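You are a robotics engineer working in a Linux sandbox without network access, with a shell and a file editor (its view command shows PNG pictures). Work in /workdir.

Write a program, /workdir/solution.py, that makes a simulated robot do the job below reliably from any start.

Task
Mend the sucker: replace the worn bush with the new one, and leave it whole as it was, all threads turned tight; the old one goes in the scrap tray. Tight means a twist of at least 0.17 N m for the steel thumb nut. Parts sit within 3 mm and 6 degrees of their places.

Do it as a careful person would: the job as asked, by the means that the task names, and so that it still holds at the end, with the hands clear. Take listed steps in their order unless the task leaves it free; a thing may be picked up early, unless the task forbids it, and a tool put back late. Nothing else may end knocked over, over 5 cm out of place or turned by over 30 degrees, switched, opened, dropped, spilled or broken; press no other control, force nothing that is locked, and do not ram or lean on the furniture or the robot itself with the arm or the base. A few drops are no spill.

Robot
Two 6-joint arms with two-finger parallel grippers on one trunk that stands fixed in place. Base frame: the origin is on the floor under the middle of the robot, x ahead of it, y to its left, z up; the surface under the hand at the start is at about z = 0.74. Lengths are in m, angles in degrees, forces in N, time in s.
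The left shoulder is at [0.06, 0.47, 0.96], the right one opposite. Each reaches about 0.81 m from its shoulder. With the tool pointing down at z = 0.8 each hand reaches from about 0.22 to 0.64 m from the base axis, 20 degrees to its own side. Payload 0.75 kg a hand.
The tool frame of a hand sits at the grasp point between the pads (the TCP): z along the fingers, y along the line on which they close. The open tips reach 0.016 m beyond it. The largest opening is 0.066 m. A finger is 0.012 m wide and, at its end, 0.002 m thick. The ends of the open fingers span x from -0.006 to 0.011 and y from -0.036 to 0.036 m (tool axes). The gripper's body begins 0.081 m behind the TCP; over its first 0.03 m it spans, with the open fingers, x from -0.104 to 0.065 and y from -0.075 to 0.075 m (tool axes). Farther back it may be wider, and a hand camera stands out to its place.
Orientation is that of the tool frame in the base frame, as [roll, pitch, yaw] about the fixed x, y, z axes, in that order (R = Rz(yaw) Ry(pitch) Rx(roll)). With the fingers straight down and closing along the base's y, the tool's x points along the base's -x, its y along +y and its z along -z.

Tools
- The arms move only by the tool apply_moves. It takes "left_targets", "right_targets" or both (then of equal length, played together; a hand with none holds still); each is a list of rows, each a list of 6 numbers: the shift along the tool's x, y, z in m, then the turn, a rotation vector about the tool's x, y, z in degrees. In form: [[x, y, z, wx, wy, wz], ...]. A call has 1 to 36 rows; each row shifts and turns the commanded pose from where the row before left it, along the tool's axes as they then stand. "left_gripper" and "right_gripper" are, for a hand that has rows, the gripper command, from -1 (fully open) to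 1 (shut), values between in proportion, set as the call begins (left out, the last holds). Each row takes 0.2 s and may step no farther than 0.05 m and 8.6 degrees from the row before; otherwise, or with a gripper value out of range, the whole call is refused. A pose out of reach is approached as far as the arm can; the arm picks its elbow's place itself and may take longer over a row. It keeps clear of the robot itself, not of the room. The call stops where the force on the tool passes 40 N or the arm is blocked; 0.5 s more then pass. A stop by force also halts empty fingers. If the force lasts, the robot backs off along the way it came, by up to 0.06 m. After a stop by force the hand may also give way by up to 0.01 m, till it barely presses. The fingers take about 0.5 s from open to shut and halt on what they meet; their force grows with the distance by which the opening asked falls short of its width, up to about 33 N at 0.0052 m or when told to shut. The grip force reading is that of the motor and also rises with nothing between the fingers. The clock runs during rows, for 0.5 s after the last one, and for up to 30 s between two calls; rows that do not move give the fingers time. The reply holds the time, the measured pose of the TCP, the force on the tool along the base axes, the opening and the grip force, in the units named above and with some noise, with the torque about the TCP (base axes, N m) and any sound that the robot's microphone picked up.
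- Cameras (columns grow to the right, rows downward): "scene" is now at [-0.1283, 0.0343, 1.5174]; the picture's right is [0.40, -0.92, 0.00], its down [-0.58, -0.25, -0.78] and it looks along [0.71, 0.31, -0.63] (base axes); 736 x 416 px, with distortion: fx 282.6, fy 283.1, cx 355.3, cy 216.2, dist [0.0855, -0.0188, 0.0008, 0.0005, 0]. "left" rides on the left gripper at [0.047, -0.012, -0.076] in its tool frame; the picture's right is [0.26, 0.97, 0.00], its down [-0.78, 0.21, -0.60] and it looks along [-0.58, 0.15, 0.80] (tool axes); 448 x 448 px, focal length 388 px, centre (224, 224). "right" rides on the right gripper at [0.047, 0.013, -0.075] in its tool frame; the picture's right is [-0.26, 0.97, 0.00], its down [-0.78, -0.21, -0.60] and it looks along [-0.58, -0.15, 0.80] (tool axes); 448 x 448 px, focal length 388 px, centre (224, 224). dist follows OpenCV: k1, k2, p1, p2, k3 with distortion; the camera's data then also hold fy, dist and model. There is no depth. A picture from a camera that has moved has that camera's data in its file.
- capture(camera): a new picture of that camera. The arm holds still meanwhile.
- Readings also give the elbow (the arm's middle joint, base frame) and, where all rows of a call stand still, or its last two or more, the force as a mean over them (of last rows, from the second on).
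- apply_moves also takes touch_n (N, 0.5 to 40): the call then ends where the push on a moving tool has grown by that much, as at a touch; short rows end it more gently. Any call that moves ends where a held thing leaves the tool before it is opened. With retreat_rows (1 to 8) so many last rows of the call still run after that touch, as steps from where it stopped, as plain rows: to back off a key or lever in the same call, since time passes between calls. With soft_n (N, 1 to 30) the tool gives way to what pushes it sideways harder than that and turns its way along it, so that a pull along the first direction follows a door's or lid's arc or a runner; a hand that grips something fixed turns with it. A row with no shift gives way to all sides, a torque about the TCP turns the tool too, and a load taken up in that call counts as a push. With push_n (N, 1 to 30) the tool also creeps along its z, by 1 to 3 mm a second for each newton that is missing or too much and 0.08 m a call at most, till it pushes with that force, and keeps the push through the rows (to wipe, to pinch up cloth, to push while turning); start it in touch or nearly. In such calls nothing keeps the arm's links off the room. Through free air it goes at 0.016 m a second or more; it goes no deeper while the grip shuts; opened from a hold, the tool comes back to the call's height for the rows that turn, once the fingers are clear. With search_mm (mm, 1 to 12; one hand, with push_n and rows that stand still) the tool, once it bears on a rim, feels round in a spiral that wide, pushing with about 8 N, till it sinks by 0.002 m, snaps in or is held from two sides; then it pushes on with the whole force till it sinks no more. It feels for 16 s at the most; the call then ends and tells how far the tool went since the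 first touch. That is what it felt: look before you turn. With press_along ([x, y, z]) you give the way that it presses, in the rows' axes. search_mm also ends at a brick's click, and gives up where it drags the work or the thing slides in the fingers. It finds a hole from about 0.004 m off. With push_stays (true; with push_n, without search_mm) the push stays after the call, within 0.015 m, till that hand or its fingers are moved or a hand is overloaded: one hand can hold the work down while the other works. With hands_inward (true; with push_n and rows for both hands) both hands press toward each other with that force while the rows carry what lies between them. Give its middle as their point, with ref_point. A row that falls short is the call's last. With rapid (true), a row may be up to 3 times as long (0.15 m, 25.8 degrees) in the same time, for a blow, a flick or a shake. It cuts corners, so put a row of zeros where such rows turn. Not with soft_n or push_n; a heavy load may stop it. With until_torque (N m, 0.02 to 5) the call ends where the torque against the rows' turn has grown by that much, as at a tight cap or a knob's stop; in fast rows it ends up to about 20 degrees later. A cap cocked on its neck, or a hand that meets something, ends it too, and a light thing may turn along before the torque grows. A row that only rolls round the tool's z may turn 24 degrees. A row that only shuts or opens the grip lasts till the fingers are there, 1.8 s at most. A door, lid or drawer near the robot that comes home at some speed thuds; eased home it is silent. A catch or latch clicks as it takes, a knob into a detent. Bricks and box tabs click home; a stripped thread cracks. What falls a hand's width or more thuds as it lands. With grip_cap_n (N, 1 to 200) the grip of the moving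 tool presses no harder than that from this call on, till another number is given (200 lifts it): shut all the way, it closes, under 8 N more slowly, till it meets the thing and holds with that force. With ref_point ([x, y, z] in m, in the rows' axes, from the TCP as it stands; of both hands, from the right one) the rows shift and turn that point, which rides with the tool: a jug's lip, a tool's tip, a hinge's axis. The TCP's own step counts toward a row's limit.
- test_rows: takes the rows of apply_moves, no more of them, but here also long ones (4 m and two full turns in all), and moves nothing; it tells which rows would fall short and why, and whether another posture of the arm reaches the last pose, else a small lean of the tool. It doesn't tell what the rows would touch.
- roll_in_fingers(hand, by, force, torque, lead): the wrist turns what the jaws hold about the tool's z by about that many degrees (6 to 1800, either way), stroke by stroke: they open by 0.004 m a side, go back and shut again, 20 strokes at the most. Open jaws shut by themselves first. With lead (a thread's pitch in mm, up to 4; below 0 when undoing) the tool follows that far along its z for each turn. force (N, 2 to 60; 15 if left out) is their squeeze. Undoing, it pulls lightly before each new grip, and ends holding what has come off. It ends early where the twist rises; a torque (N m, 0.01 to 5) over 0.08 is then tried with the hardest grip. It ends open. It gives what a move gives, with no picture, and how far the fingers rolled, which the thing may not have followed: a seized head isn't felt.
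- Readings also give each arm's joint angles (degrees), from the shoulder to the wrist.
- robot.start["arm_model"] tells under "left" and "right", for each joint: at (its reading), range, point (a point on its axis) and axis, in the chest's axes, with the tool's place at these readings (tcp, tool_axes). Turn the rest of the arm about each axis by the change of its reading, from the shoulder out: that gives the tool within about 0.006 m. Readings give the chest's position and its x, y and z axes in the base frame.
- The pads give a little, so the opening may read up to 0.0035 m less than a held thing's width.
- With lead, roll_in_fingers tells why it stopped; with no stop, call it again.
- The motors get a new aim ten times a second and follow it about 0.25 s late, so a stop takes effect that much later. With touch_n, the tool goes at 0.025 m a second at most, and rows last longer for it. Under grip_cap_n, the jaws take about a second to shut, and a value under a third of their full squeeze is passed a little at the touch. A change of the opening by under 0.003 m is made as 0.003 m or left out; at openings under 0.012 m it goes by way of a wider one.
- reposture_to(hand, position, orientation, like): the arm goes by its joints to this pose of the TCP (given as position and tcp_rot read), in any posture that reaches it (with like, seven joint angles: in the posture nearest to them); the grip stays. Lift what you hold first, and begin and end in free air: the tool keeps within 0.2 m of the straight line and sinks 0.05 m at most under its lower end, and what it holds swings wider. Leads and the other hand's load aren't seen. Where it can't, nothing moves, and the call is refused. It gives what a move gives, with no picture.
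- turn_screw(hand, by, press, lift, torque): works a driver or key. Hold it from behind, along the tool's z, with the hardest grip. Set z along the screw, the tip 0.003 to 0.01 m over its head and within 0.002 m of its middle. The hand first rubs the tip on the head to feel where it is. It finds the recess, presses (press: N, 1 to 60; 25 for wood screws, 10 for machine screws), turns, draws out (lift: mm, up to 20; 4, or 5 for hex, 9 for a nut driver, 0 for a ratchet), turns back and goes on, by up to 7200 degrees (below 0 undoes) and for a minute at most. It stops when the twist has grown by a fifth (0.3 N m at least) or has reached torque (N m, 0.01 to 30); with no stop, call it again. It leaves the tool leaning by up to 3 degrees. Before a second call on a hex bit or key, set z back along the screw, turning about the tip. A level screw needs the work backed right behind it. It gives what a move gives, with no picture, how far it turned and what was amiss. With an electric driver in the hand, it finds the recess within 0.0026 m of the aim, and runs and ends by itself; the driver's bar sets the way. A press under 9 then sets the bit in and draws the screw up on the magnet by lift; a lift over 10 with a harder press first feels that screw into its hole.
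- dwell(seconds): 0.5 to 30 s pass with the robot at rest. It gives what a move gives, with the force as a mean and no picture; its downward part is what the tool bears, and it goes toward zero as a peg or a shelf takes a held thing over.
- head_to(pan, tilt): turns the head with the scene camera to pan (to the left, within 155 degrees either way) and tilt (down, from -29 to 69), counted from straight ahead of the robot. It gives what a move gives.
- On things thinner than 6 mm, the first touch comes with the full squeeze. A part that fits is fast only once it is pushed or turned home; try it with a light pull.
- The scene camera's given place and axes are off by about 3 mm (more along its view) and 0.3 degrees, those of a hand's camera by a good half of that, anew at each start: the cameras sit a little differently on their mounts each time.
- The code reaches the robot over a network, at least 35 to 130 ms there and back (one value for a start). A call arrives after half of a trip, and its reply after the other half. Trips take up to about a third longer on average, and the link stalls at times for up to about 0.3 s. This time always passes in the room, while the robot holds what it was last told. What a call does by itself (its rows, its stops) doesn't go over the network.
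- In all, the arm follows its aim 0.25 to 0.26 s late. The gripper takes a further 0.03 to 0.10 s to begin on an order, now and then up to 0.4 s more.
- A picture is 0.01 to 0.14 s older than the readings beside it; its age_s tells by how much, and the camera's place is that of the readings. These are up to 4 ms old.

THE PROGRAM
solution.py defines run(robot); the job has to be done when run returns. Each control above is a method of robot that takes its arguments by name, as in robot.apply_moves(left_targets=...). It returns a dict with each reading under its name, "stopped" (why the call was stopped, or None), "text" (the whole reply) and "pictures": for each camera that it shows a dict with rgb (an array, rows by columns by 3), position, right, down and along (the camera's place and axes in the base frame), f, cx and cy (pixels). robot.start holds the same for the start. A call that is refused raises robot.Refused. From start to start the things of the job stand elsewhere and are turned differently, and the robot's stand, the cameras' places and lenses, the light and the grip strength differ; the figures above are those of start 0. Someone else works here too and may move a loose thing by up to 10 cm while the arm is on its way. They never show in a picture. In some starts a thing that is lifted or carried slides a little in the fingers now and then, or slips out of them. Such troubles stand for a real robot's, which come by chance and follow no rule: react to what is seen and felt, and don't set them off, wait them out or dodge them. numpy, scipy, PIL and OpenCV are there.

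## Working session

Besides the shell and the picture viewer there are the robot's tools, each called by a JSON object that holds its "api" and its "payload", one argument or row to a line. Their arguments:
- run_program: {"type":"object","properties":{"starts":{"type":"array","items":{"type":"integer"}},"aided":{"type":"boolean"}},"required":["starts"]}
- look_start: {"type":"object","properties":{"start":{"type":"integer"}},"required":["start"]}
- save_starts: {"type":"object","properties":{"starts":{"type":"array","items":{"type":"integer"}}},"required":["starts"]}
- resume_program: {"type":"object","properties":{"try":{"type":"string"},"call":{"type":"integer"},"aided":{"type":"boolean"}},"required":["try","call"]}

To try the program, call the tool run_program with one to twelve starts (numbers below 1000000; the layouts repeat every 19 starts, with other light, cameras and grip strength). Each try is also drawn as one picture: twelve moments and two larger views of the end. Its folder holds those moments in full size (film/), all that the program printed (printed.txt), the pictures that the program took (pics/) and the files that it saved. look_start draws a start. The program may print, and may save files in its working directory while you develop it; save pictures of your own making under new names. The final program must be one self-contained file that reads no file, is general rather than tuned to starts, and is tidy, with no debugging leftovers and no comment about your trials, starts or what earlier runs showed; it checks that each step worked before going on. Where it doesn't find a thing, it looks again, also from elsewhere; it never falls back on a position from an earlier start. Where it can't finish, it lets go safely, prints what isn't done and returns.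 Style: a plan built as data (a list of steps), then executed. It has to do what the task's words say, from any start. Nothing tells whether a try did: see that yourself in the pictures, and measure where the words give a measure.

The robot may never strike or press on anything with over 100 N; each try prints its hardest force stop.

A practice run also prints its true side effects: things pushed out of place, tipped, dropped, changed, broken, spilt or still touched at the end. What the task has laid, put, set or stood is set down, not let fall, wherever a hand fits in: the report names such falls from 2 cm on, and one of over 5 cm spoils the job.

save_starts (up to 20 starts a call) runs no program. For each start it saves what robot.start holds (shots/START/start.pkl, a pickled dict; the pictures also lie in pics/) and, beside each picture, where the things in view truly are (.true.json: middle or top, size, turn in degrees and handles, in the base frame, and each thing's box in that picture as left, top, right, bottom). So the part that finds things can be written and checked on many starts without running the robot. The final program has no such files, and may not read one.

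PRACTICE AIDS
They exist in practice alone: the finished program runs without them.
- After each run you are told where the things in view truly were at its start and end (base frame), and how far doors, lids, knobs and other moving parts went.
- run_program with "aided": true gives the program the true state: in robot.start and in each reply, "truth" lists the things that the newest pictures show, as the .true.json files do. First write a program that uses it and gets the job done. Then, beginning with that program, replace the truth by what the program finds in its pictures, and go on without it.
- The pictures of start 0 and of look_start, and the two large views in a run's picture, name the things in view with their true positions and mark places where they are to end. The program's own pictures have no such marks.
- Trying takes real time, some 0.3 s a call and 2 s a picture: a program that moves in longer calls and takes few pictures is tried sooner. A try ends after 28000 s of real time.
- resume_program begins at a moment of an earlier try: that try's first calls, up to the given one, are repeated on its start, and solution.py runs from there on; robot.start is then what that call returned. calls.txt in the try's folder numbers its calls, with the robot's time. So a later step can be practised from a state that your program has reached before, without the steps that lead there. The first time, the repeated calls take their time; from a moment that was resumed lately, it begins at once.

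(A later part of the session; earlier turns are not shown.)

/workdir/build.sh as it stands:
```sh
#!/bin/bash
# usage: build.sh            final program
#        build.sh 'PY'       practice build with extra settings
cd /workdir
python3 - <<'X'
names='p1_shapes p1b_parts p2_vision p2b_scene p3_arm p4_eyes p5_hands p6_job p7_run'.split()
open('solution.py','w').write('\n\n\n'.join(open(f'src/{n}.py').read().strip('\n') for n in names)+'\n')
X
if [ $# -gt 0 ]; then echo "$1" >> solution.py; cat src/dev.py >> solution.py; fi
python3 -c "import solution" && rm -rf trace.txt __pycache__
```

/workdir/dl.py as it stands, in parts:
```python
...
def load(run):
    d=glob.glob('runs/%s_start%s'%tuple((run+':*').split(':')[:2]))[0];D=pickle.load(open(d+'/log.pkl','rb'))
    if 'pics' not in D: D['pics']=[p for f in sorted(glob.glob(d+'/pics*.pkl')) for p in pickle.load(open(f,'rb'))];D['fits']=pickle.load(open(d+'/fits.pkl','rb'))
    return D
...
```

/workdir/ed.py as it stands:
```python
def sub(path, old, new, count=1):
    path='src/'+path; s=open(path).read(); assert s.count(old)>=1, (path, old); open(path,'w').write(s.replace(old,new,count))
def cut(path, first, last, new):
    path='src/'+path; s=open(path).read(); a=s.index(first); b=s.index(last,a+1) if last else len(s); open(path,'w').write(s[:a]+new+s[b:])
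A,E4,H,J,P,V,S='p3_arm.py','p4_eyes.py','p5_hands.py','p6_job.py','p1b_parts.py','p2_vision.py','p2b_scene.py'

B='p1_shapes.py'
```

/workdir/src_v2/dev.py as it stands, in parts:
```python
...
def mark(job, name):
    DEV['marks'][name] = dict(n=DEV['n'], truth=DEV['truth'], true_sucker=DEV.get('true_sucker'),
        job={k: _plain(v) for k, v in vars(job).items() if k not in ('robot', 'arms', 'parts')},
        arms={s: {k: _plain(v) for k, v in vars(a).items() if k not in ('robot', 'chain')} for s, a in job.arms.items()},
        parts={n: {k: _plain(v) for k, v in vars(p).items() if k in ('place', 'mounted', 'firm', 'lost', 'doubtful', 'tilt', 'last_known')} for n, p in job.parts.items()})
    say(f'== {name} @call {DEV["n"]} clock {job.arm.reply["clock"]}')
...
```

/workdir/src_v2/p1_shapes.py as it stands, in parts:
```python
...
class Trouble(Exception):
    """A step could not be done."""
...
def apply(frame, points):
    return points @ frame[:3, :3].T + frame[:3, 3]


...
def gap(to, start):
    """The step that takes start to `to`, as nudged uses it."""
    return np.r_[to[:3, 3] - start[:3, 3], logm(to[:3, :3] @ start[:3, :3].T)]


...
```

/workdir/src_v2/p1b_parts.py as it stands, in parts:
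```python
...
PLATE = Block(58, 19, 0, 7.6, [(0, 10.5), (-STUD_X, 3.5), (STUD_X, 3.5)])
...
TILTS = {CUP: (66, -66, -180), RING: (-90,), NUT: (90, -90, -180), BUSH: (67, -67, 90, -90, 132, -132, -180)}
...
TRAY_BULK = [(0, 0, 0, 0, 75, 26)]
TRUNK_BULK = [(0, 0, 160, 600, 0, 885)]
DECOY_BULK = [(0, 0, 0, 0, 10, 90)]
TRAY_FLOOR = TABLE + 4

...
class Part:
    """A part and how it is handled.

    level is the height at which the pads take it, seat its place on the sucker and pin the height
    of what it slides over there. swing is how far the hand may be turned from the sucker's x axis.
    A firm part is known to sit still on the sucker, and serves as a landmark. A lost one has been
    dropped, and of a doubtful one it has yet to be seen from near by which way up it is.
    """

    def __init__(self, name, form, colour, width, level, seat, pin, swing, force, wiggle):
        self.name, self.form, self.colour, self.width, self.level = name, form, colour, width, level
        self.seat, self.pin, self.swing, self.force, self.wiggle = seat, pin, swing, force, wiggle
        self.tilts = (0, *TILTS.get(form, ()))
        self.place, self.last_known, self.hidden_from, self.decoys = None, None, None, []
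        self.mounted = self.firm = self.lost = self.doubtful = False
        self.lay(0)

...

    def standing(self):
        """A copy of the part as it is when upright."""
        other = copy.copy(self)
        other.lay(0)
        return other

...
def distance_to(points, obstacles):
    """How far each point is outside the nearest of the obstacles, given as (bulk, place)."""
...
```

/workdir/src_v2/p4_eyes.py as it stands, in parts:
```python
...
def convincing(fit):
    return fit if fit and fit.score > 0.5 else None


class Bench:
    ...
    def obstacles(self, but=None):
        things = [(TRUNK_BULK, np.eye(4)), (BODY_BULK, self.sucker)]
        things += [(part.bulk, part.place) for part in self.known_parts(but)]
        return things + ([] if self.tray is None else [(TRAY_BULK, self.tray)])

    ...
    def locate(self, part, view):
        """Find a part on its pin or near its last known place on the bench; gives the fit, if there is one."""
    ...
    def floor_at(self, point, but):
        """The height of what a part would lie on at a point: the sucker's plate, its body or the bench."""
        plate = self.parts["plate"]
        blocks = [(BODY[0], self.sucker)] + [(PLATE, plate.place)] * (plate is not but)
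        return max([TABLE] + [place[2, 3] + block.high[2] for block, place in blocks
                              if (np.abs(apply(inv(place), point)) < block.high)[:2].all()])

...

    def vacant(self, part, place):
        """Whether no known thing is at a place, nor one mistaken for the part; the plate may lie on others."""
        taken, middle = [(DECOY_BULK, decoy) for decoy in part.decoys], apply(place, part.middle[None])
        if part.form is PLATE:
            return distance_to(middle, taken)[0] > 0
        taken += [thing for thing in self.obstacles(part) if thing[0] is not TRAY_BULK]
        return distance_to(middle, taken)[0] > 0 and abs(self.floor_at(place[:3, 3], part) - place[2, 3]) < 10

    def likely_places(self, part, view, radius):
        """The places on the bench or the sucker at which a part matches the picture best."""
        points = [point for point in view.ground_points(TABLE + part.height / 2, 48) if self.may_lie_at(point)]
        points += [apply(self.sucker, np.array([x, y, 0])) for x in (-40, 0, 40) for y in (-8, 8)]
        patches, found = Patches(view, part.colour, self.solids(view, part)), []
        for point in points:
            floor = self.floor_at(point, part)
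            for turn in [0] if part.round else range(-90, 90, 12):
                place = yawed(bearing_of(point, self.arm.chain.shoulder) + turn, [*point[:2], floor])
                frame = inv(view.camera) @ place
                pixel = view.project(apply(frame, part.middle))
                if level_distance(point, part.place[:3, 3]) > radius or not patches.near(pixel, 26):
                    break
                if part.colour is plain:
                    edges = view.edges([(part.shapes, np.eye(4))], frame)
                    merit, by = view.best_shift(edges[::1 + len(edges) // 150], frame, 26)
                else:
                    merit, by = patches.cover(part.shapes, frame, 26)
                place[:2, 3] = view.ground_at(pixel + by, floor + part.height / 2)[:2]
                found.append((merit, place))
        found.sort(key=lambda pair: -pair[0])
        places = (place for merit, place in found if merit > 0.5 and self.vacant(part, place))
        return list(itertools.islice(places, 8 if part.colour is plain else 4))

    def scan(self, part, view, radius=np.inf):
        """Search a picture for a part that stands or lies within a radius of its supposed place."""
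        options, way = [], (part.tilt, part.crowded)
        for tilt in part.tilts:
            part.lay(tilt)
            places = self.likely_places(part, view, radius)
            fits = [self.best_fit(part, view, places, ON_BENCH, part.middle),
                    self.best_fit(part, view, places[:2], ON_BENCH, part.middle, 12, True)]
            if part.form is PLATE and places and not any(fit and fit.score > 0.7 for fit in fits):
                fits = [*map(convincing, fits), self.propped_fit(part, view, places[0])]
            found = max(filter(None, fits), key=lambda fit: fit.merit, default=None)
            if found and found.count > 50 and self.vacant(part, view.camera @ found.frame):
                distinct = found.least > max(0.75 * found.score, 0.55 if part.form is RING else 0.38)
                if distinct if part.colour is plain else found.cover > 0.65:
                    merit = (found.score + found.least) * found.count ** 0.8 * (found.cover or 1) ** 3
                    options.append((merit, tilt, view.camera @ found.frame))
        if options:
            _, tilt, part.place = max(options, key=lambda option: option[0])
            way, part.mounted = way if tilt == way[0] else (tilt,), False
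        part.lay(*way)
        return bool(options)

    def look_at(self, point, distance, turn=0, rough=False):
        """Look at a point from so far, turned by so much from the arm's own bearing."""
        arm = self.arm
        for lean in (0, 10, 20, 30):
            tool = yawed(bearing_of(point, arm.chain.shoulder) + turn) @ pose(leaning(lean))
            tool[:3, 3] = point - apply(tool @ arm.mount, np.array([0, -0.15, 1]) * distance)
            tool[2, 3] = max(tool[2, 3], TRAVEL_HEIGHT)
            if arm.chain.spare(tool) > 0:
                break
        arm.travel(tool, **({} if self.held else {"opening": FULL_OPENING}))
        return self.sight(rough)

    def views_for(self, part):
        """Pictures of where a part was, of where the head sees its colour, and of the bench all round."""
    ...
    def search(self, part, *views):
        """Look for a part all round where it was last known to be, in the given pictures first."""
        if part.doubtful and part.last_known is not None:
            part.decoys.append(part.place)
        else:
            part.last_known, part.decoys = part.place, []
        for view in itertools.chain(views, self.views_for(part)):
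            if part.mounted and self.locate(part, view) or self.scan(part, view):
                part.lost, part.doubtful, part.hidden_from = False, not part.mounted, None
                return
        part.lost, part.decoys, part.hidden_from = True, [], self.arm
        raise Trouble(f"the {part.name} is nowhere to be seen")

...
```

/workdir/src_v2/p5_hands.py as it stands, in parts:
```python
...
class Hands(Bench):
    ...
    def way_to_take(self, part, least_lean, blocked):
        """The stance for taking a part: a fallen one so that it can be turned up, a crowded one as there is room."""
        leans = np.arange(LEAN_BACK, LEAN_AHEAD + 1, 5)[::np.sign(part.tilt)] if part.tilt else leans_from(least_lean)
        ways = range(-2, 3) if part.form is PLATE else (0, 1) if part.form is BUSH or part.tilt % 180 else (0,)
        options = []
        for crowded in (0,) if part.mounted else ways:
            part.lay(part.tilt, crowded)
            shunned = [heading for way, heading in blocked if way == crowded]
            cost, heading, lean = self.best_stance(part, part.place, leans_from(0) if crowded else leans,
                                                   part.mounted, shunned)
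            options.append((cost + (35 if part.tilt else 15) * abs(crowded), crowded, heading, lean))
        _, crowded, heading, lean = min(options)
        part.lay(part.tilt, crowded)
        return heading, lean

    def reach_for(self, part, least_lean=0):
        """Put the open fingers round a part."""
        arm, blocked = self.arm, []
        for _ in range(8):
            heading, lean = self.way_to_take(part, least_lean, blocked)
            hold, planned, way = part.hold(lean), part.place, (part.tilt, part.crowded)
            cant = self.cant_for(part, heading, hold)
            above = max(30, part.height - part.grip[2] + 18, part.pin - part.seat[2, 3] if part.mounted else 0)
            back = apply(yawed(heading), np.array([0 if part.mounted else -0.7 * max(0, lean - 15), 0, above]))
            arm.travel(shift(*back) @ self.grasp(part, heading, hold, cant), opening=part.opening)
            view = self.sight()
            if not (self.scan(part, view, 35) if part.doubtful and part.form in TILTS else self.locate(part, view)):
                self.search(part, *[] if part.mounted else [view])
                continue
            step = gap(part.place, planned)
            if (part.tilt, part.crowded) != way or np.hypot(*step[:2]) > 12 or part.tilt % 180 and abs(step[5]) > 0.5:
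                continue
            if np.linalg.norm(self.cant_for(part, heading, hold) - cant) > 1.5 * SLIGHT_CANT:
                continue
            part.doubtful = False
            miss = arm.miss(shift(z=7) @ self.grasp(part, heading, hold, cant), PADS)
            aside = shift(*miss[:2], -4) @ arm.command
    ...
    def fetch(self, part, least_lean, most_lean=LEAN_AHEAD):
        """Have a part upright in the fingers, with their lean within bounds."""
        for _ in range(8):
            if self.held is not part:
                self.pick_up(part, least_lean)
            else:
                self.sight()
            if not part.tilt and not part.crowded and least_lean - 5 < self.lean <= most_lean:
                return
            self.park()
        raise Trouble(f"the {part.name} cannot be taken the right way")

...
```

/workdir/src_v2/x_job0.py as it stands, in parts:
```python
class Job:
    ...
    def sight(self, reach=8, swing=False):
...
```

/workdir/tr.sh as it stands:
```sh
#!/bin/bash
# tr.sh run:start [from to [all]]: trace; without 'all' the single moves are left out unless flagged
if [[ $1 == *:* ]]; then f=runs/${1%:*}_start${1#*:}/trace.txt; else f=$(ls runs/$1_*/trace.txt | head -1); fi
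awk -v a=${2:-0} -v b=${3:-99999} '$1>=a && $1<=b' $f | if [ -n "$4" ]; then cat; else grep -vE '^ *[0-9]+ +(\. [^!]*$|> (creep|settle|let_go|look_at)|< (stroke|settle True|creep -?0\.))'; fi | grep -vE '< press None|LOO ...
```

```bash
cd /workdir && python3 - <<'X'
from ed import *
# a part on a free spot is taken the proper way
sub(P,'''    A firm part is known to sit still on the sucker, and serves as a landmark. A lost one has been
    dropped, and of a doubtful one it has yet to be seen from near by which way up it is.
''','''    A firm part is known to sit still on the sucker, and serves as a landmark. A parked one has been
    put on a free spot, and a lost one dropped. A glimpsed one has been seen from afar only, and of
    a doubtful one it has yet to be made sure which way up it is.
''')
sub(P,'self.mounted = self.firm = self.lost = self.doubtful = False','self.mounted = self.firm = self.parked = self.lost = self.glimpsed = self.doubtful = False')
sub(P,'''DECOY_BULK = [(0, 0, 0, 0, 10, 90)]
''','')
sub(H,'''            options.append((cost + (35 if part.tilt else 15) * abs(crowded), crowded, heading, lean))''',
'''            cost += abs(crowded) * (15 + 20 * bool(part.tilt) + 100 * part.parked)
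            options.append((cost, crowded, heading, lean))''')
sub(H,'''            if not (self.scan(part, view, 35) if part.doubtful and part.form in TILTS else self.locate(part, view)):''','''            if not self.verify(part, view):''')
sub(H,'''        for _ in range(8):
            if self.held is not part:''','''        for slack in range(8):
            if self.held is not part:''')
sub(H,'least_lean - 5 < self.lean <= most_lean:','least_lean - 5 - slack < self.lean <= most_lean + slack:')
sub(H,'''        view = self.sight()
        if not (self.scan(part, view, 35) if fallen else self.locate(part, view)):
            self.search(part, view)
''','''        part.parked, view = True, self.sight()
        if not (fallen and self.scan(part, view, 35) or self.locate(part, view)):
            self.search(part, view)
''')
cut(E4,'    def vacant(self, part, place):','    def likely_places','''    def vacant(self, part, place):
        """Whether no known thing is at a place, nor one mistaken for the part; the plate may lie on others."""
        if part.mistakes_at(place) > (0 if part.colour is plain else 1):
            return False
        taken = [thing for thing in self.obstacles(part) if thing[0] is not TRAY_BULK]
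        return part.form is PLATE or (distance_to(apply(place, part.middle[None]), taken)[0] > 0
                                      and abs(self.floor_at(place[:3, 3], part) - place[2, 3]) < 10)

''')
sub(E4,'''                if distinct if part.colour is plain else found.cover > 0.65:
''','''                trusted = convincing(found) or not part.mistakes_at(view.camera @ found.frame)
                if distinct if part.colour is plain else found.cover > 0.65 and trusted:
''')
sub(E4,'''    def look_at(self''','''    def verify(self, part, view):
        """Find a part from near by; of a doubtful one it is seen anew which way up it is."""
        if not (part.doubtful and part.form in TILTS and self.scan(part, view, 35)):
            found = self.locate(part, view)
            if not (convincing(found) if part.glimpsed and part.form in TILTS else found):
                return False
        part.glimpsed = False
        return True

    def look_at(self''')
cut(E4,'        if part.doubtful and part.last_known is not None:','        raise Trouble(f"the {part.name} is nowhere','''        if part.glimpsed:
            part.decoys.append(part.place)
        else:
            part.last_known, part.decoys, part.parked = part.place, [], False
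        for view in itertools.chain(views, self.views_for(part)):
            if part.mounted and self.locate(part, view) or self.scan(part, view):
                part.glimpsed = part.doubtful = not part.mounted
                part.lost, part.hidden_from = False, None
                return
        part.place, part.glimpsed, part.lost, part.hidden_from = part.last_known, False, True, self.arm
''')
sub(P,'''    def standing(self):''','''    def mistakes_at(self, place):
        """How often something at a place has been mistaken for the part."""
        return sum(np.hypot(*gap(decoy, place)[:2]) < 10 for decoy in self.decoys)

    def standing(self):''')
X
grep -n "doubtful\|glimpsed" src/p*.py | cut -c1-170
```

```text
src/p1b_parts.py:42:    put on a free spot, and a lost one dropped. A glimpsed one has been seen from afar only, and of
src/p1b_parts.py:43:    a doubtful one it has yet to be made sure which way up it is.
src/p1b_parts.py:51:        self.mounted = self.firm = self.parked = self.lost = self.glimpsed = self.doubtful = False
src/p4_eyes.py:239:        """Find a part from near by; of a doubtful one it is seen anew which way up it is."""
src/p4_eyes.py:240:        if not (part.doubtful and part.form in TILTS and self.scan(part, view, 35)):
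src/p4_eyes.py:242:            if not (convincing(found) if part.glimpsed and part.form in TILTS else found):
src/p4_eyes.py:244:        part.glimpsed = False
src/p4_eyes.py:278:        if part.glimpsed:
src/p4_eyes.py:284:                part.glimpsed = part.doubtful = not part.mounted
src/p4_eyes.py:287:        part.place, part.glimpsed, part.lost, part.hidden_from = part.last_known, False, True, self.arm
src/p5_hands.py:107:            part.doubtful = False
src/p5_hands.py:141:            part.doubtful = not part.mounted
src/p5_hands.py:170:            part.lost = part.doubtful = True
src/p6_job.py:155:        if not self.in_tray(part) or part.doubtful and not self.retaken:
```

```bash
cd /workdir && python3 - <<'X'
from ed import *
sub(H,'if not (fallen and self.scan(part, view, 35) or self.locate(part, view)):','if not (self.scan(part, view, 35) if fallen else self.locate(part, view)):')
sub(H,'part.lost = part.doubtful = True','part.lost = part.glimpsed = True')
sub(E4,'        if part.glimpsed:\n','        if part.glimpsed and part.last_known is not None:\n')
sub('dev.py',"'doubtful', 'tilt', 'last_known')","'doubtful', 'tilt', 'last_known', 'glimpsed', 'parked')")
X
./build.sh && awk 'length>120{print FILENAME": "FNR}' solution.py; ./build.sh 'TRIES=5'
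```

```text
(no output)
```

{"api": "run_program", "payload": {
  "starts": [236,239,247,248,249,250,251,252,253,254,255,258]
}}

```text
start 236: the program ran to its end; ended at 1515 s after 1224 calls; force stops 5, the hardest at 40 N; side effects: none; picture: runs/082_start236/film.png
truly, at the start (base frame, m): sucker piston middle [0.54, 0.12, 0.802], turned -90.0 degrees; new bush middle [0.472, 0.1, 0.755], turned 139.0 degrees; blue cover plate middle [0.54, 0.12, 0.804], turned -90.0 degrees; white spacer ring middle [0.54, 0.12, 0.832], turned -90.0 degrees; steel thumb nut middle [0.54, 0.165, 0.814], turned -90.0 degrees; steel thumb nut middle [0.54, 0.075, 0.814], turned -90.0 degrees; red sucker cup middle [0.54, 0.12, 0.847], turned -90.0 degrees; worn bush middle [0.54, 0.12, 0.793], turned -90.0 degrees; scrap tray top [0.27, -0.16, 0.744], turned -101.0 degrees; scrap tray middle [0.27, -0.16, 0.752], turned -101.0 degrees
truly, at the end (base frame, m): sucker piston middle [0.54, 0.12, 0.802], turned -91.0 degrees; new bush middle [0.54, 0.119, 0.793], turned 128.0 degrees; blue cover plate middle [0.539, 0.12, 0.804], turned -90.0 degrees; white spacer ring middle [0.54, 0.12, 0.832], turned -89.0 degrees; steel thumb nut middle [0.54, 0.165, 0.814], turned -47.0 degrees; steel thumb nut middle [0.54, 0.075, 0.814], turned -80.0 degrees; red sucker cup middle [0.54, 0.12, 0.847], turned -90.0 degrees; worn bush middle [0.27, -0.156, 0.759], turned -107.0 degrees; scrap tray top [0.27, -0.16, 0.744], turned -101.0 degrees; scrap tray middle [0.27, -0.16, 0.752], turned -101.0 degrees
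The sucker is mended, and the worn bush is in the scrap tray.

calls 1224 pictures 123 real 1447 clock 1514.6

start 239: the program ran to its end; ended at 1365 s after 1055 calls; force stops 0; side effects: none; picture: runs/082_start239/film.png
truly, at the start (base frame, m): new bush middle [0.601, 0.119, 0.755], turned 163.0 degrees; blue cover plate middle [0.54, 0.17, 0.804], turned -90.0 degrees; steel thumb nut middle [0.54, 0.215, 0.814], turned -90.0 degrees; steel thumb nut middle [0.54, 0.125, 0.814], turned -90.0 degrees; red sucker cup middle [0.54, 0.17, 0.847], turned -90.0 degrees; scrap tray top [0.27, -0.11, 0.744], turned -101.0 degrees; scrap tray middle [0.27, -0.11, 0.752], turned -101.0 degrees
truly, at the end (base frame, m): sucker piston middle [0.54, 0.17, 0.802], turned -89.0 degrees; new bush middle [0.541, 0.17, 0.793], turned 156.0 degrees; blue cover plate middle [0.54, 0.17, 0.804], turned -90.0 degrees; white spacer ring middle [0.54, 0.169, 0.832], turned -90.0 degrees; steel thumb nut middle [0.54, 0.215, 0.814], turned -130.0 degrees; steel thumb nut middle [0.54, 0.125, 0.814], turned -95.0 degrees; red sucker cup middle [0.54, 0.17, 0.847], turned -90.0 degrees; worn bush middle [0.27, -0.103, 0.759], turned -120.0 degrees; scrap tray top [0.27, -0.11, 0.744], turned -101.0 degrees; scrap tray middle [0.27, -0.11, 0.752], turned -101.0 degrees
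The sucker is mended, and the worn bush is in the scrap tray.

calls 1055 pictures 127 real 1378 clock 1365.2

start 247: the program ran to its end; ended at 1254 s after 991 calls; force stops 0; side effects: none; picture: runs/082_start247/film.png
truly, at the start (base frame, m): new bush middle [0.333, 0.271, 0.755], turned 20.0 degrees; blue cover plate middle [0.509, 0.255, 0.804], turned -45.0 degrees; steel thumb nut middle [0.477, 0.286, 0.814], turned -45.0 degrees; steel thumb nut middle [0.541, 0.223, 0.814], turned -45.0 degrees; red sucker cup middle [0.509, 0.255, 0.847], turned -45.0 degrees; scrap tray top [0.516, -0.134, 0.744], turned -56.0 degrees; scrap tray middle [0.516, -0.134, 0.752], turned -56.0 degrees
truly, at the end (base frame, m): sucker piston middle [0.509, 0.255, 0.802], turned -36.0 degrees; new bush middle [0.51, 0.255, 0.793], turned 33.0 degrees; blue cover plate middle [0.509, 0.254, 0.804], turned -44.0 degrees; white spacer ring middle [0.509, 0.254, 0.832], turned -41.0 degrees; steel thumb nut middle [0.477, 0.286, 0.814], turned -99.0 degrees; steel thumb nut middle [0.541, 0.223, 0.814], turned -81.0 degrees; red sucker cup middle [0.509, 0.255, 0.847], turned -41.0 degrees; worn bush middle [0.512, -0.13, 0.759], turned -105.0 degrees; scrap tray top [0.516, -0.134, 0.744], turned -56.0 degrees; scrap tray middle [0.516, -0.134, 0.752], turned -56.0 degrees
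The sucker is mended, and the worn bush is in the scrap tray.

calls 991 pictures 120 real 1264 clock 1254.1

start 248: the program ran to its end; ended at 1370 s after 1077 calls; force stops 1, the hardest at 40 N; side effects: none; picture: runs/082_start248/film.png
truly, at the start (base frame, m): new bush middle [0.515, 0.053, 0.755], turned 96.0 degrees; blue cover plate middle [0.54, 0.17, 0.804], turned -90.0 degrees; white spacer ring middle [0.54, 0.17, 0.832], turned -90.0 degrees; steel thumb nut middle [0.54, 0.215, 0.814], turned -90.0 degrees; steel thumb nut middle [0.54, 0.125, 0.814], turned -90.0 degrees; red sucker cup middle [0.54, 0.17, 0.847], turned -90.0 degrees; worn bush middle [0.54, 0.17, 0.793], turned -90.0 degrees; scrap tray top [0.27, -0.11, 0.744], turned -101.0 degrees; scrap tray middle [0.27, -0.11, 0.752], turned -101.0 degrees
truly, at the end (base frame, m): sucker piston middle [0.54, 0.17, 0.802], turned -90.0 degrees; new bush middle [0.54, 0.17, 0.793], turned 118.0 degrees; blue cover plate middle [0.54, 0.17, 0.804], turned -90.0 degrees; white spacer ring middle [0.54, 0.17, 0.832], turned -108.0 degrees; steel thumb nut middle [0.54, 0.215, 0.814], turned -134.0 degrees; steel thumb nut middle [0.54, 0.125, 0.814], turned -103.0 degrees; red sucker cup middle [0.54, 0.17, 0.847], turned -89.0 degrees; worn bush middle [0.276, -0.11, 0.759], turned -115.0 degrees; scrap tray top [0.27, -0.11, 0.744], turned -101.0 degrees; scrap tray middle [0.27, -0.11, 0.752], turned -101.0 degrees
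The sucker is mended, and the worn bush is in the scrap tray.

calls 1077 pictures 113 real 1380 clock 1369.8

start 249: the program ran to its end; ended at 1280 s after 965 calls; force stops 0; side effects: none; picture: runs/082_start249/film.png
truly, at the start (base frame, m): sucker piston middle [0.509, 0.255, 0.802], turned -45.0 degrees; new bush middle [0.337, 0.218, 0.755], turned -172.0 degrees; blue cover plate middle [0.509, 0.255, 0.804], turned -45.0 degrees; white spacer ring middle [0.509, 0.255, 0.832], turned -45.0 degrees; steel thumb nut middle [0.477, 0.286, 0.814], turned -45.0 degrees; steel thumb nut middle [0.541, 0.223, 0.814], turned -45.0 degrees; red sucker cup middle [0.509, 0.255, 0.847], turned -45.0 degrees; worn bush middle [0.509, 0.255, 0.793], turned -45.0 degrees; scrap tray top [0.516, -0.134, 0.744], turned -56.0 degrees; scrap tray middle [0.516, -0.134, 0.752], turned -56.0 degrees
truly, at the end (base frame, m): sucker piston middle [0.51, 0.255, 0.803], turned -45.0 degrees; new bush middle [0.509, 0.255, 0.793], turned -156.0 degrees; blue cover plate middle [0.509, 0.254, 0.804], turned -45.0 degrees; white spacer ring middle [0.51, 0.255, 0.832], turned -45.0 degrees; steel thumb nut middle [0.477, 0.286, 0.814], turned -82.0 degrees; steel thumb nut middle [0.541, 0.223, 0.814], turned -76.0 degrees; red sucker cup middle [0.51, 0.255, 0.847], turned -43.0 degrees; worn bush middle [0.508, -0.139, 0.759], turned -101.0 degrees; scrap tray top [0.516, -0.134, 0.744], turned -56.0 degrees; scrap tray middle [0.516, -0.134, 0.752], turned -56.0 degrees; leaflet middle [0.746, 0.383, 0.873], turned -57.0 degrees
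The sucker is mended, and the worn bush is in the scrap tray.

calls 965 pictures 118 real 1225 clock 1279.6

start 250: the program ran to its end; ended at 1460 s after 1062 calls; force stops 0; side effects: none; picture: runs/082_start250/film.png
truly, at the start (base frame, m): sucker piston middle [0.54, 0.12, 0.802], turned -90.0 degrees; new bush middle [0.574, 0.238, 0.755], turned -24.0 degrees; blue cover plate middle [0.54, 0.12, 0.804], turned -90.0 degrees; white spacer ring middle [0.54, 0.12, 0.832], turned -90.0 degrees; steel thumb nut middle [0.54, 0.165, 0.814], turned -90.0 degrees; steel thumb nut middle [0.54, 0.075, 0.814], turned -90.0 degrees; red sucker cup middle [0.54, 0.12, 0.847], turned -90.0 degrees; worn bush middle [0.54, 0.12, 0.793], turned -90.0 degrees; scrap tray top [0.27, -0.16, 0.744], turned -101.0 degrees; scrap tray middle [0.27, -0.16, 0.752], turned -101.0 degrees
truly, at the end (base frame, m): sucker piston middle [0.54, 0.12, 0.802], turned -89.0 degrees; new bush middle [0.541, 0.119, 0.793], turned -63.0 degrees; blue cover plate middle [0.54, 0.12, 0.804], turned -89.0 degrees; white spacer ring middle [0.54, 0.12, 0.832], turned -95.0 degrees; steel thumb nut middle [0.54, 0.165, 0.814], turned -128.0 degrees; steel thumb nut middle [0.54, 0.075, 0.814], turned -106.0 degrees; red sucker cup middle [0.54, 0.12, 0.847], turned -90.0 degrees; worn bush middle [0.264, -0.158, 0.759], turned -104.0 degrees; scrap tray top [0.27, -0.16, 0.744], turned -101.0 degrees; scrap tray middle [0.27, -0.16, 0.752], turned -101.0 degrees
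The sucker is mended, and the worn bush is in the scrap tray.

calls 1062 pictures 110 real 1384 clock 1460.3

start 251: the program ran to its end; ended at 1392 s after 1024 calls; force stops 0; side effects: none; picture: runs/082_start251/film.png
truly, at the start (base frame, m): sucker piston middle [0.54, 0.17, 0.802], turned -90.0 degrees; new bush middle [0.662, 0.236, 0.755], turned -79.0 degrees; blue cover plate middle [0.54, 0.17, 0.804], turned -90.0 degrees; white spacer ring middle [0.54, 0.17, 0.832], turned -90.0 degrees; steel thumb nut middle [0.54, 0.215, 0.814], turned -90.0 degrees; steel thumb nut middle [0.54, 0.125, 0.814], turned -90.0 degrees; red sucker cup middle [0.54, 0.17, 0.847], turned -90.0 degrees; worn bush middle [0.54, 0.17, 0.793], turned -90.0 degrees; scrap tray top [0.27, -0.11, 0.744], turned -101.0 degrees; scrap tray middle [0.27, -0.11, 0.752], turned -101.0 degrees
truly, at the end (base frame, m): sucker piston middle [0.54, 0.17, 0.802], turned -90.0 degrees; new bush middle [0.54, 0.17, 0.793], turned -110.0 degrees; blue cover plate middle [0.54, 0.17, 0.804], turned -90.0 degrees; white spacer ring middle [0.54, 0.17, 0.832], turned -90.0 degrees; steel thumb nut middle [0.54, 0.215, 0.814], turned -129.0 degrees; steel thumb nut middle [0.54, 0.125, 0.814], turned -77.0 degrees; red sucker cup middle [0.54, 0.17, 0.847], turned -89.0 degrees; worn bush middle [0.276, -0.108, 0.759], turned -119.0 degrees; scrap tray top [0.27, -0.11, 0.744], turned -101.0 degrees; scrap tray middle [0.27, -0.11, 0.752], turned -101.0 degrees
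The sucker is mended, and the worn bush is in the scrap tray.

calls 1024 pictures 108 real 1383 clock 1392.1

start 252: the program ran to its end; ended at 1348 s after 979 calls; force stops 0; side effects: none; picture: runs/082_start252/film.png
truly, at the start (base frame, m): sucker piston middle [0.54, 0.17, 0.802], turned -90.0 degrees; new bush middle [0.608, 0.408, 0.755], turned 48.0 degrees; blue cover plate middle [0.54, 0.17, 0.804], turned -90.0 degrees; white spacer ring middle [0.54, 0.17, 0.832], turned -90.0 degrees; steel thumb nut middle [0.54, 0.215, 0.814], turned -90.0 degrees; steel thumb nut middle [0.54, 0.125, 0.814], turned -90.0 degrees; red sucker cup middle [0.54, 0.17, 0.847], turned -90.0 degrees; worn bush middle [0.54, 0.17, 0.793], turned -90.0 degrees; scrap tray top [0.27, -0.11, 0.744], turned -101.0 degrees; scrap tray middle [0.27, -0.11, 0.752], turned -101.0 degrees
truly, at the end (base frame, m): sucker piston middle [0.54, 0.17, 0.802], turned -89.0 degrees; new bush middle [0.541, 0.17, 0.793], turned 13.0 degrees; blue cover plate middle [0.541, 0.17, 0.804], turned -90.0 degrees; white spacer ring middle [0.54, 0.17, 0.832], turned -89.0 degrees; steel thumb nut middle [0.54, 0.215, 0.814], turned -130.0 degrees; steel thumb nut middle [0.54, 0.125, 0.814], turned -100.0 degrees; red sucker cup middle [0.54, 0.17, 0.847], turned -89.0 degrees; worn bush middle [0.266, -0.104, 0.759], turned -118.0 degrees; scrap tray top [0.27, -0.11, 0.744], turned -101.0 degrees; scrap tray middle [0.27, -0.11, 0.752], turned -101.0 degrees
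The sucker is mended, and the worn bush is in the scrap tray.

calls 979 pictures 106 real 1285 clock 1348.0

start 253: the program ran to its end; ended at 1516 s after 1090 calls; force stops 0; side effects: none; picture: runs/082_start253/film.png
truly, at the start (base frame, m): sucker piston middle [0.54, 0.17, 0.802], turned -90.0 degrees; new bush middle [0.599, 0.261, 0.755], turned -88.0 degrees; blue cover plate middle [0.54, 0.17, 0.804], turned -90.0 degrees; white spacer ring middle [0.54, 0.17, 0.832], turned -90.0 degrees; steel thumb nut middle [0.54, 0.215, 0.814], turned -90.0 degrees; steel thumb nut middle [0.54, 0.125, 0.814], turned -90.0 degrees; red sucker cup middle [0.54, 0.17, 0.847], turned -90.0 degrees; worn bush middle [0.54, 0.17, 0.793], turned -90.0 degrees; scrap tray top [0.27, -0.11, 0.744], turned -101.0 degrees; scrap tray middle [0.27, -0.11, 0.752], turned -101.0 degrees
truly, at the end (base frame, m): sucker piston middle [0.54, 0.17, 0.802], turned -81.0 degrees; new bush middle [0.541, 0.17, 0.793], turned -131.0 degrees; blue cover plate middle [0.54, 0.17, 0.804], turned -91.0 degrees; white spacer ring middle [0.541, 0.17, 0.832], turned -87.0 degrees; steel thumb nut middle [0.54, 0.215, 0.814], turned -134.0 degrees; steel thumb nut middle [0.54, 0.125, 0.814], turned -52.0 degrees; red sucker cup middle [0.54, 0.17, 0.847], turned -89.0 degrees; worn bush middle [0.264, -0.122, 0.759], turned 21.0 degrees; scrap tray top [0.26, -0.123, 0.744], turned -104.0 degrees; scrap tray middle [0.26, -0.123, 0.752], turned -104.0 degrees
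[422] scrap worn bush: the part has left the fingers
The sucker is mended, and the worn bush is in the scrap tray.

calls 1090 pictures 128 real 1484 clock 1515.8

start 254: the program ran to its end; ended at 1472 s after 1055 calls; force stops 1, the hardest at 40 N; side effects: none; picture: runs/082_start254/film.png
truly, at the start (base frame, m): new bush middle [0.596, 0.139, 0.755], turned 74.0 degrees; blue cover plate middle [0.54, 0.17, 0.804], turned -90.0 degrees; white spacer ring middle [0.54, 0.17, 0.832], turned -90.0 degrees; steel thumb nut middle [0.54, 0.215, 0.814], turned -90.0 degrees; steel thumb nut middle [0.54, 0.125, 0.814], turned -90.0 degrees; red sucker cup middle [0.54, 0.17, 0.847], turned -90.0 degrees; worn bush middle [0.54, 0.17, 0.793], turned -90.0 degrees; scrap tray top [0.27, -0.11, 0.744], turned -101.0 degrees; scrap tray middle [0.27, -0.11, 0.752], turned -101.0 degrees
truly, at the end (base frame, m): sucker piston middle [0.541, 0.169, 0.803], turned -87.0 degrees; new bush middle [0.54, 0.169, 0.793], turned 35.0 degrees; blue cover plate middle [0.541, 0.17, 0.804], turned -90.0 degrees; white spacer ring middle [0.541, 0.168, 0.832], turned -91.0 degrees; steel thumb nut middle [0.54, 0.215, 0.814], turned -130.0 degrees; steel thumb nut middle [0.54, 0.125, 0.814], turned -78.0 degrees; red sucker cup middle [0.542, 0.169, 0.848], turned -91.0 degrees; worn bush middle [0.27, -0.104, 0.759], turned -118.0 degrees; scrap tray top [0.27, -0.11, 0.744], turned -101.0 degrees; scrap tray middle [0.27, -0.11, 0.752], turned -101.0 degrees
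The sucker is mended, and the worn bush is in the scrap tray.

calls 1055 pictures 113 real 1439 clock 1472.0

start 255: the program ran to its end; ended at 1461 s after 1155 calls; force stops 2, the hardest at 40 N; side effects: none; picture: runs/082_start255/film.png
truly, at the start (base frame, m): new bush middle [0.472, 0.1, 0.755], turned 139.0 degrees; blue cover plate middle [0.54, 0.12, 0.804], turned -90.0 degrees; white spacer ring middle [0.54, 0.12, 0.832], turned -90.0 degrees; steel thumb nut middle [0.54, 0.165, 0.814], turned -90.0 degrees; steel thumb nut middle [0.54, 0.075, 0.814], turned -90.0 degrees; red sucker cup middle [0.54, 0.12, 0.847], turned -90.0 degrees; worn bush middle [0.54, 0.12, 0.793], turned -90.0 degrees; scrap tray top [0.27, -0.16, 0.744], turned -101.0 degrees; scrap tray middle [0.27, -0.16, 0.752], turned -101.0 degrees
truly, at the end (base frame, m): sucker piston middle [0.54, 0.12, 0.802], turned -95.0 degrees; new bush middle [0.54, 0.12, 0.793], turned 114.0 degrees; blue cover plate middle [0.54, 0.12, 0.804], turned -91.0 degrees; white spacer ring middle [0.539, 0.12, 0.832], turned -105.0 degrees; steel thumb nut middle [0.54, 0.165, 0.814], turned -124.0 degrees; steel thumb nut middle [0.54, 0.075, 0.814], turned -105.0 degrees; red sucker cup middle [0.54, 0.12, 0.847], turned -90.0 degrees; worn bush middle [0.267, -0.158, 0.759], turned -106.0 degrees; scrap tray top [0.27, -0.16, 0.744], turned -101.0 degrees; scrap tray middle [0.27, -0.16, 0.752], turned -101.0 degrees
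[362] unscrew second nut: the part has left the fingers
The sucker is mended, and the worn bush is in the scrap tray.

calls 1155 pictures 120 real 1410 clock 1460.9

start 258: the program ran to its end; ended at 1536 s after 1124 calls; force stops 1, the hardest at 40 N; side effects: none; picture: runs/082_start258/film.png
truly, at the start (base frame, m): sucker piston middle [0.54, 0.17, 0.802], turned -90.0 degrees; new bush middle [0.601, 0.119, 0.755], turned 163.0 degrees; blue cover plate middle [0.54, 0.17, 0.804], turned -90.0 degrees; white spacer ring middle [0.54, 0.17, 0.832], turned -90.0 degrees; steel thumb nut middle [0.54, 0.215, 0.814], turned -90.0 degrees; steel thumb nut middle [0.54, 0.125, 0.814], turned -90.0 degrees; red sucker cup middle [0.54, 0.17, 0.847], turned -90.0 degrees; worn bush middle [0.54, 0.17, 0.793], turned -90.0 degrees; scrap tray top [0.27, -0.11, 0.744], turned -101.0 degrees; scrap tray middle [0.27, -0.11, 0.752], turned -101.0 degrees
truly, at the end (base frame, m): sucker piston middle [0.54, 0.17, 0.803], turned -92.0 degrees; new bush middle [0.54, 0.171, 0.793], turned 141.0 degrees; blue cover plate middle [0.54, 0.171, 0.804], turned -91.0 degrees; white spacer ring middle [0.539, 0.17, 0.832], turned -94.0 degrees; steel thumb nut middle [0.54, 0.215, 0.814], turned -139.0 degrees; steel thumb nut middle [0.54, 0.125, 0.814], turned -103.0 degrees; red sucker cup middle [0.539, 0.171, 0.848], turned -91.0 degrees; worn bush middle [0.268, -0.101, 0.759], turned -147.0 degrees; scrap tray top [0.27, -0.11, 0.744], turned -101.0 degrees; scrap tray middle [0.27, -0.11, 0.752], turned -101.0 degrees
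[423] scrap worn bush: the part has left the fingers
The sucker is mended, and the worn bush is in the scrap tray.

calls 1124 pictures 140 real 1525 clock 1535.7
```

```bash
cd /workdir; cp -r src src_v3; cat steps.sh; for r in runs/082_start*; do echo "$r search $(grep -c '> search' $r/trace.txt) park $(grep -c '> park' $r/trace.txt) reach $(grep -c '> reach_for' $r/trace.txt) wrench $(grep -c '> wrench' $r/trace.txt) spiral $(grep -c '> press 6' $r/trace.txt) presson $(grep -c '> press_on' $r/trace.txt) locfail $(grep -c 'locate.*False' $r/trace.txt) heldmiss $(grep -c MISSED $r/trace.txt)"; done; for r in runs/082_start*; do awk -v r=$r '/#####/{step=$0} /> /{f=$0} /!.*(force|block)/{print r, step, "|", f, "|", $0}' $r/trace.txt | sed 's/  */ /g' | cut -c1-300; done
```

```text
#!/bin/bash
# steps.sh RUN: seconds per step and the twists
for r in runs/$1_*; do echo -n "${r#runs/} "; awk '$2=="==" {if (t!="") printf "%.0f ", $7-t; t=$7} END {print ""}' $r/trace.txt; [ -n "$2" ] && awk '/#####/ && /nut/ {printf " |%s", substr($3,1,2)} /< wrench/ {printf " %.0f", 100*$4} END {print ""}' $r/trace.txt; done
runs/082_start236 search 0 park 5 reach 18 wrench 9 spiral 1 presson 1 locfail 0 heldmiss 3
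runs/082_start239 search 1 park 6 reach 18 wrench 10 spiral 1 presson 2 locfail 1 heldmiss 1
runs/082_start247 search 0 park 5 reach 18 wrench 10 spiral 1 presson 2 locfail 3 heldmiss 2
runs/082_start248 search 0 park 5 reach 17 wrench 10 spiral 2 presson 2 locfail 1 heldmiss 2
runs/082_start249 search 0 park 5 reach 19 wrench 10 spiral 0 presson 1 locfail 1 heldmiss 2
runs/082_start250 search 0 park 5 reach 18 wrench 10 spiral 0 presson 1 locfail 0 heldmiss 2
runs/082_start251 search 1 park 5 reach 17 wrench 10 spiral 0 presson 1 locfail 2 heldmiss 3
runs/082_start252 search 0 park 5 reach 17 wrench 9 spiral 0 presson 1 locfail 3 heldmiss 1
runs/082_start253 search 1 park 8 reach 21 wrench 11 spiral 0 presson 1 locfail 2 heldmiss 4
runs/082_start254 search 1 park 6 reach 18 wrench 11 spiral 0 presson 2 locfail 3 heldmiss 1
runs/082_start255 search 0 park 5 reach 20 wrench 10 spiral 0 presson 1 locfail 0 heldmiss 3
runs/082_start258 search 3 park 7 reach 21 wrench 10 spiral 0 presson 1 locfail 6 heldmiss 1
```

```bash
cd /workdir && ./tr.sh 082:253 415 520 | grep -v "< sight\|< stance" | cut -c1-150 | head -70
```

```text
419 < creep -3.01
420 < see_held worn bush 0.54/203 moved [0.3 0.1 -0.1] [0.5 2.6 -0] foot [0.7 1.8 125.3] tilt 2.1 
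421 ! apply_moves HEARD thud stopped in row 10 (left hand): the held thing left the tool; the commanded pose is now the measured one None None clock 5
422 STEP RAISED the part has left the fingers
422 > recover
425 > retrieve worn bush
425 > search worn bush
427 < scan worn bush False foot [173.3 -114.9 0] mid [173.3 -114.9] tilt 0.0 
429 < scan worn bush False foot [173.3 -114.9 0] mid [173.3 -114.9] tilt 0.0 
432 < scan worn bush True REST -132 0.73/263 foot [200.1 -283.5 -1.5] mid [200 -283.4] tilt 0.5 
432 ##### scrap worn bush
432 > reach_for worn bush 12
434 < scan worn bush True REST -132 0.65/261 foot [200.3 -283.7 -0.4] mid [200.1 -283.6] tilt 0.8 
436 < locate worn bush True REST -132 0.63/264 foot [200.5 -284 -0.1] mid [200.3 -283.8] tilt 1.0 
445 < creep -3.56
446 < see_held worn bush 0.18/191 MISSED moved [0 0 0] [0 0 0] foot [210.1 -281.5 23.5] tilt 1.8 
446 > park
446 < free_spot @[-90.6 -226.4 0]
446 > set_down @[-90.6 -226.4 0]
448 < see_held worn bush 0.18/213 MISSED moved [0 0 0] [0 0 0] foot [-89.6 -226.6 9.8] tilt 0.3 
454 < creep 1.58
458 < scan worn bush True REST 132 0.67/259 foot [-90 -226.7 -1.8] mid [-90.1 -226.5] tilt 0.7 
458 > reach_for worn bush 12
461 < locate worn bush True REST 132 0.64/252 foot [-90 -226.6 -1.6] mid [-90.1 -226.5] tilt 0.4 
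463 < locate worn bush True REST 132 0.64/250 foot [-89.8 -226.7 -1.7] mid [-90 -226.3] tilt 1.1 
471 < creep 4.34
472 < see_held worn bush 0.60/205 moved [0.4 0.1 -0.1] [0 1.8 -0] foot [-87.3 -228.5 13.9] tilt 2.4 
472 > park
472 < free_spot @[-90.6 -226.4 0]
472 > set_down @[-90.6 -226.4 0]
475 < see_held worn bush 0.52/205 moved [0.1 -0.1 0.1] [0.4 -0.7 -0.3] foot [-90.7 -228.2 8.8] tilt 0.6 
489 < scan worn bush True REST 67 0.72/200 foot [-89.8 -227.1 -1.2] mid [-90.1 -227.1] tilt 0.8 
489 > reach_for worn bush 12
491 < locate worn bush True REST 67 0.68/257 foot [-91.5 -227.1 -1.5] mid [-91.6 -227] tilt 0.2 
493 < locate worn bush True REST 67 0.63/253 foot [-91.3 -226.9 -1.5] mid [-91.4 -226.9] tilt 0.5 
499 < creep 4.35
500 < see_held worn bush 0.54/209 moved [-0.2 0.1 0] [0.1 -0.7 -0.1] foot [-92.3 -223.6 14.2] tilt 0.5 
500 > park
500 < free_spot @[-108.6 -226.5 0]
500 > set_down @[-108.6 -226.5 0]
503 < see_held worn bush 0.62/209 moved [-0.1 0 0.1] [0 -0.1 0] foot [-107.6 -225.5 10.5] tilt 0.1 
514 < creep 3.51
518 < scan worn bush True 0.71/230 foot [-106.5 -225 -0.5] mid [-106.5 -225] tilt 0.1 
518 > reach_for worn bush 12
520 < locate worn bush True 0.68/241 foot [-106.9 -225.6 -0.5] mid [-106.9 -225.6] tilt 0.2 
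```

```bash
cd /workdir && for r in runs/082_start*; do awk -v r=${r#runs/082_start} '/#####/{step=$3" "$4} /> /{f=$3} /!stopped/{print r, step, "|", f, "|", $0}' $r/trace.txt | sed 's/  */ /g' | cut -c1-260; done; ./tr.sh 082:239 425 470 | grep -v "< sight\|< stance\|creep" | cut -c1-150 | head -24;  ./tr.sh 082:258 420 700 | grep "search\|scan\|False\|####" | cut -c1-150 | head -40
```

```text
433 < locate worn bush True 0.63/246 foot [272.7 -270.9 4.3] mid [272.7 -271] tilt 0.3 
433 == 10 @call 433 clock 580.3
433 ##### press_piston
435 < locate piston True 0.58/213 foot [0.2 -0.1 16.2] mid [0.2 0] tilt 0.2 
435 == 11 @call 435 clock 585.8
435 ##### put_on new bush
435 > carry_to_pin new bush
435 > reach_for new bush 6
437 < scan new bush True 0.52/168 foot [51.1 61.2 0.5] mid [51 61.3] tilt 0.6 
439 < scan new bush False 0.53/157 foot [51.1 61.2 0.5] mid [51 61.3] tilt 0.6 
439 < locate new bush True 0.53/158 foot [51 60.8 0.4] mid [51 61] tilt 0.7 
441 < locate new bush True 0.61/125 foot [50.8 61.5 0.1] mid [51.1 61.9] tilt 1.7 
452 < see_held new bush 0.51/210 moved [0.5 0.1 0.2] [0.4 0.3 -0] foot [56.9 69.1 25.8] tilt 2.3 
452 > park
452 < free_spot @[41.1 -125.5 0]
452 > set_down @[41.1 -125.5 0]
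454 < see_held new bush 0.47/210 moved [0.5 0.1 -0.3] [0.1 -1 -0] foot [38.9 -125.9 6.6] tilt 0.5 
463 < locate new bush True 0.59/246 foot [40 -126.2 -0.2] mid [39.9 -126.3] tilt 0.7 
463 > reach_for new bush 6
465 < locate new bush True 0.70/234 foot [39.7 -126.6 0.1] mid [39.7 -126.7] tilt 0.4 
467 < locate new bush True 0.64/240 foot [39.8 -126.6 0.4] mid [39.9 -126.6] tilt 0.1 
428 < locate worn bush False 0.25/207 foot [0 0 106] mid [0 0] tilt 0.0 
430 < locate worn bush False 0.24/211 foot [0 0 106] mid [0 0] tilt 0.0 
432 < locate worn bush False 0.23/213 foot [0 0 106] mid [0 0] tilt 0.0 
432 > search worn bush
434 < scan worn bush True REST 67 0.39/204 foot [-1.6 -21.9 49.5] mid [-1.6 -22.2] tilt 0.9 
434 ##### scrap worn bush
437 < scan worn bush True REST 90 0.49/212 foot [-9.3 -17.3 50.4] mid [-9.3 -17.2] tilt 0.2 
439 < scan worn bush True REST -90 0.54/263 foot [-14.3 -20.7 49.2] mid [-14.3 -20.7] tilt 0.0 
441 < scan worn bush True REST -90 0.57/247 foot [-14.3 -20.7 49.5] mid [-14.3 -20.7] tilt 0.0 
464 < scan worn bush True 0.80/212 foot [-43.6 -248.4 0.6] mid [-43.6 -248.4] tilt 0.1 
490 ##### press_piston
512 ##### put_on new bush
600 ##### put_on plate
651 ##### screw_on second nut
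653 < locate second nut False 0.01/114 foot [-88.1 -181.4 0.3] mid [-88 -181.4] tilt 0.4 
653 > search second nut 
653 < scan second nut True REST -90 0.97/70 foot [112.4 51.9 1.6] mid [112.4 51.8] tilt 0.1 
655 < scan second nut False REST -90 0.07/77 foot [112.4 51.9 1.6] mid [112.4 51.8] tilt 0.1 
655 < locate second nut False REST -90 0.03/135 foot [112.4 51.9 1.6] mid [112.4 51.8] tilt 0.1 
655 > search second nut 
655 < scan second nut False REST -90 0.42/116 foot [112.4 51.9 1.6] mid [112.4 51.8] tilt 0.1 
658 < scan second nut True 0.85/118 foot [-105.6 -232 -0.5] mid [-105.6 -232] tilt 0.2 
660 < scan second nut True 0.60/114 foot [-106.2 -231.8 -0.3] mid [-106.2 -231.8] tilt 0.2 
```

```bash
cd /workdir && cat > t49.py <<'X'
import sys,glob,pickle,numpy as np
for r in sorted(glob.glob(f'runs/{sys.argv[1]}_start*')):
    D=pickle.load(open(r+'/log.pkl','rb'))
    for n,name,kw,x in D['log']:
        if x.get('stopped') and 'force' in x['stopped']:
            m=max((k for k,m in D['marks'].items() if m['n']<=n and k!='end'))
            print(r[-3:],n,'step',m,name,x['stopped'][:90],x['left_ft_force'])
X
python3 t49.py 082
```

```text
236 421 step 7 apply_moves stopped in row 2 (left hand): the force on the tool passed its limit at 40 N (the readings [13.6, -9.5, 1.4]
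236 435 step 7 apply_moves stopped in row 1 (left hand): the force on the tool passed its limit at 40 N (the readings [4.8, -3.4, 2.0]
236 470 step 8 apply_moves stopped in row 1 (left hand): the force on the tool passed its limit at 40 N (the readings [1.2, 0.9, -0.5]
236 476 step 8 apply_moves stopped in row 2 (left hand): the force on the tool passed its limit at 40 N (the readings [-1.7, 0.8, 0.0]
236 483 step 8 apply_moves stopped in row 2 (left hand): the force on the tool passed its limit at 40 N (the readings [9.5, -5.7, -0.5]
248 540 step 11 apply_moves stopped in row 3 (left hand): the force on the tool passed its limit at 40 N (the readings [2.4, -0.6, 3.1]
254 33 step 1 apply_moves stopped in row 2 (left hand): the force on the tool passed its limit at 40 N (the readings [4.6, -4.1, 2.4]
255 469 step 9 apply_moves stopped in row 2 (left hand): the force on the tool passed its limit at 40 N (the readings [7.6, -5.8, 0.9]
255 688 step 13 apply_moves stopped in row 1 (left hand): the force on the tool passed its limit at 40 N (the readings [12.3, -8.2, 3.1]
258 28 step 1 apply_moves stopped in row 2 (left hand): the force on the tool passed its limit at 40 N (the readings [8.2, -4.9, 1.3]
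```

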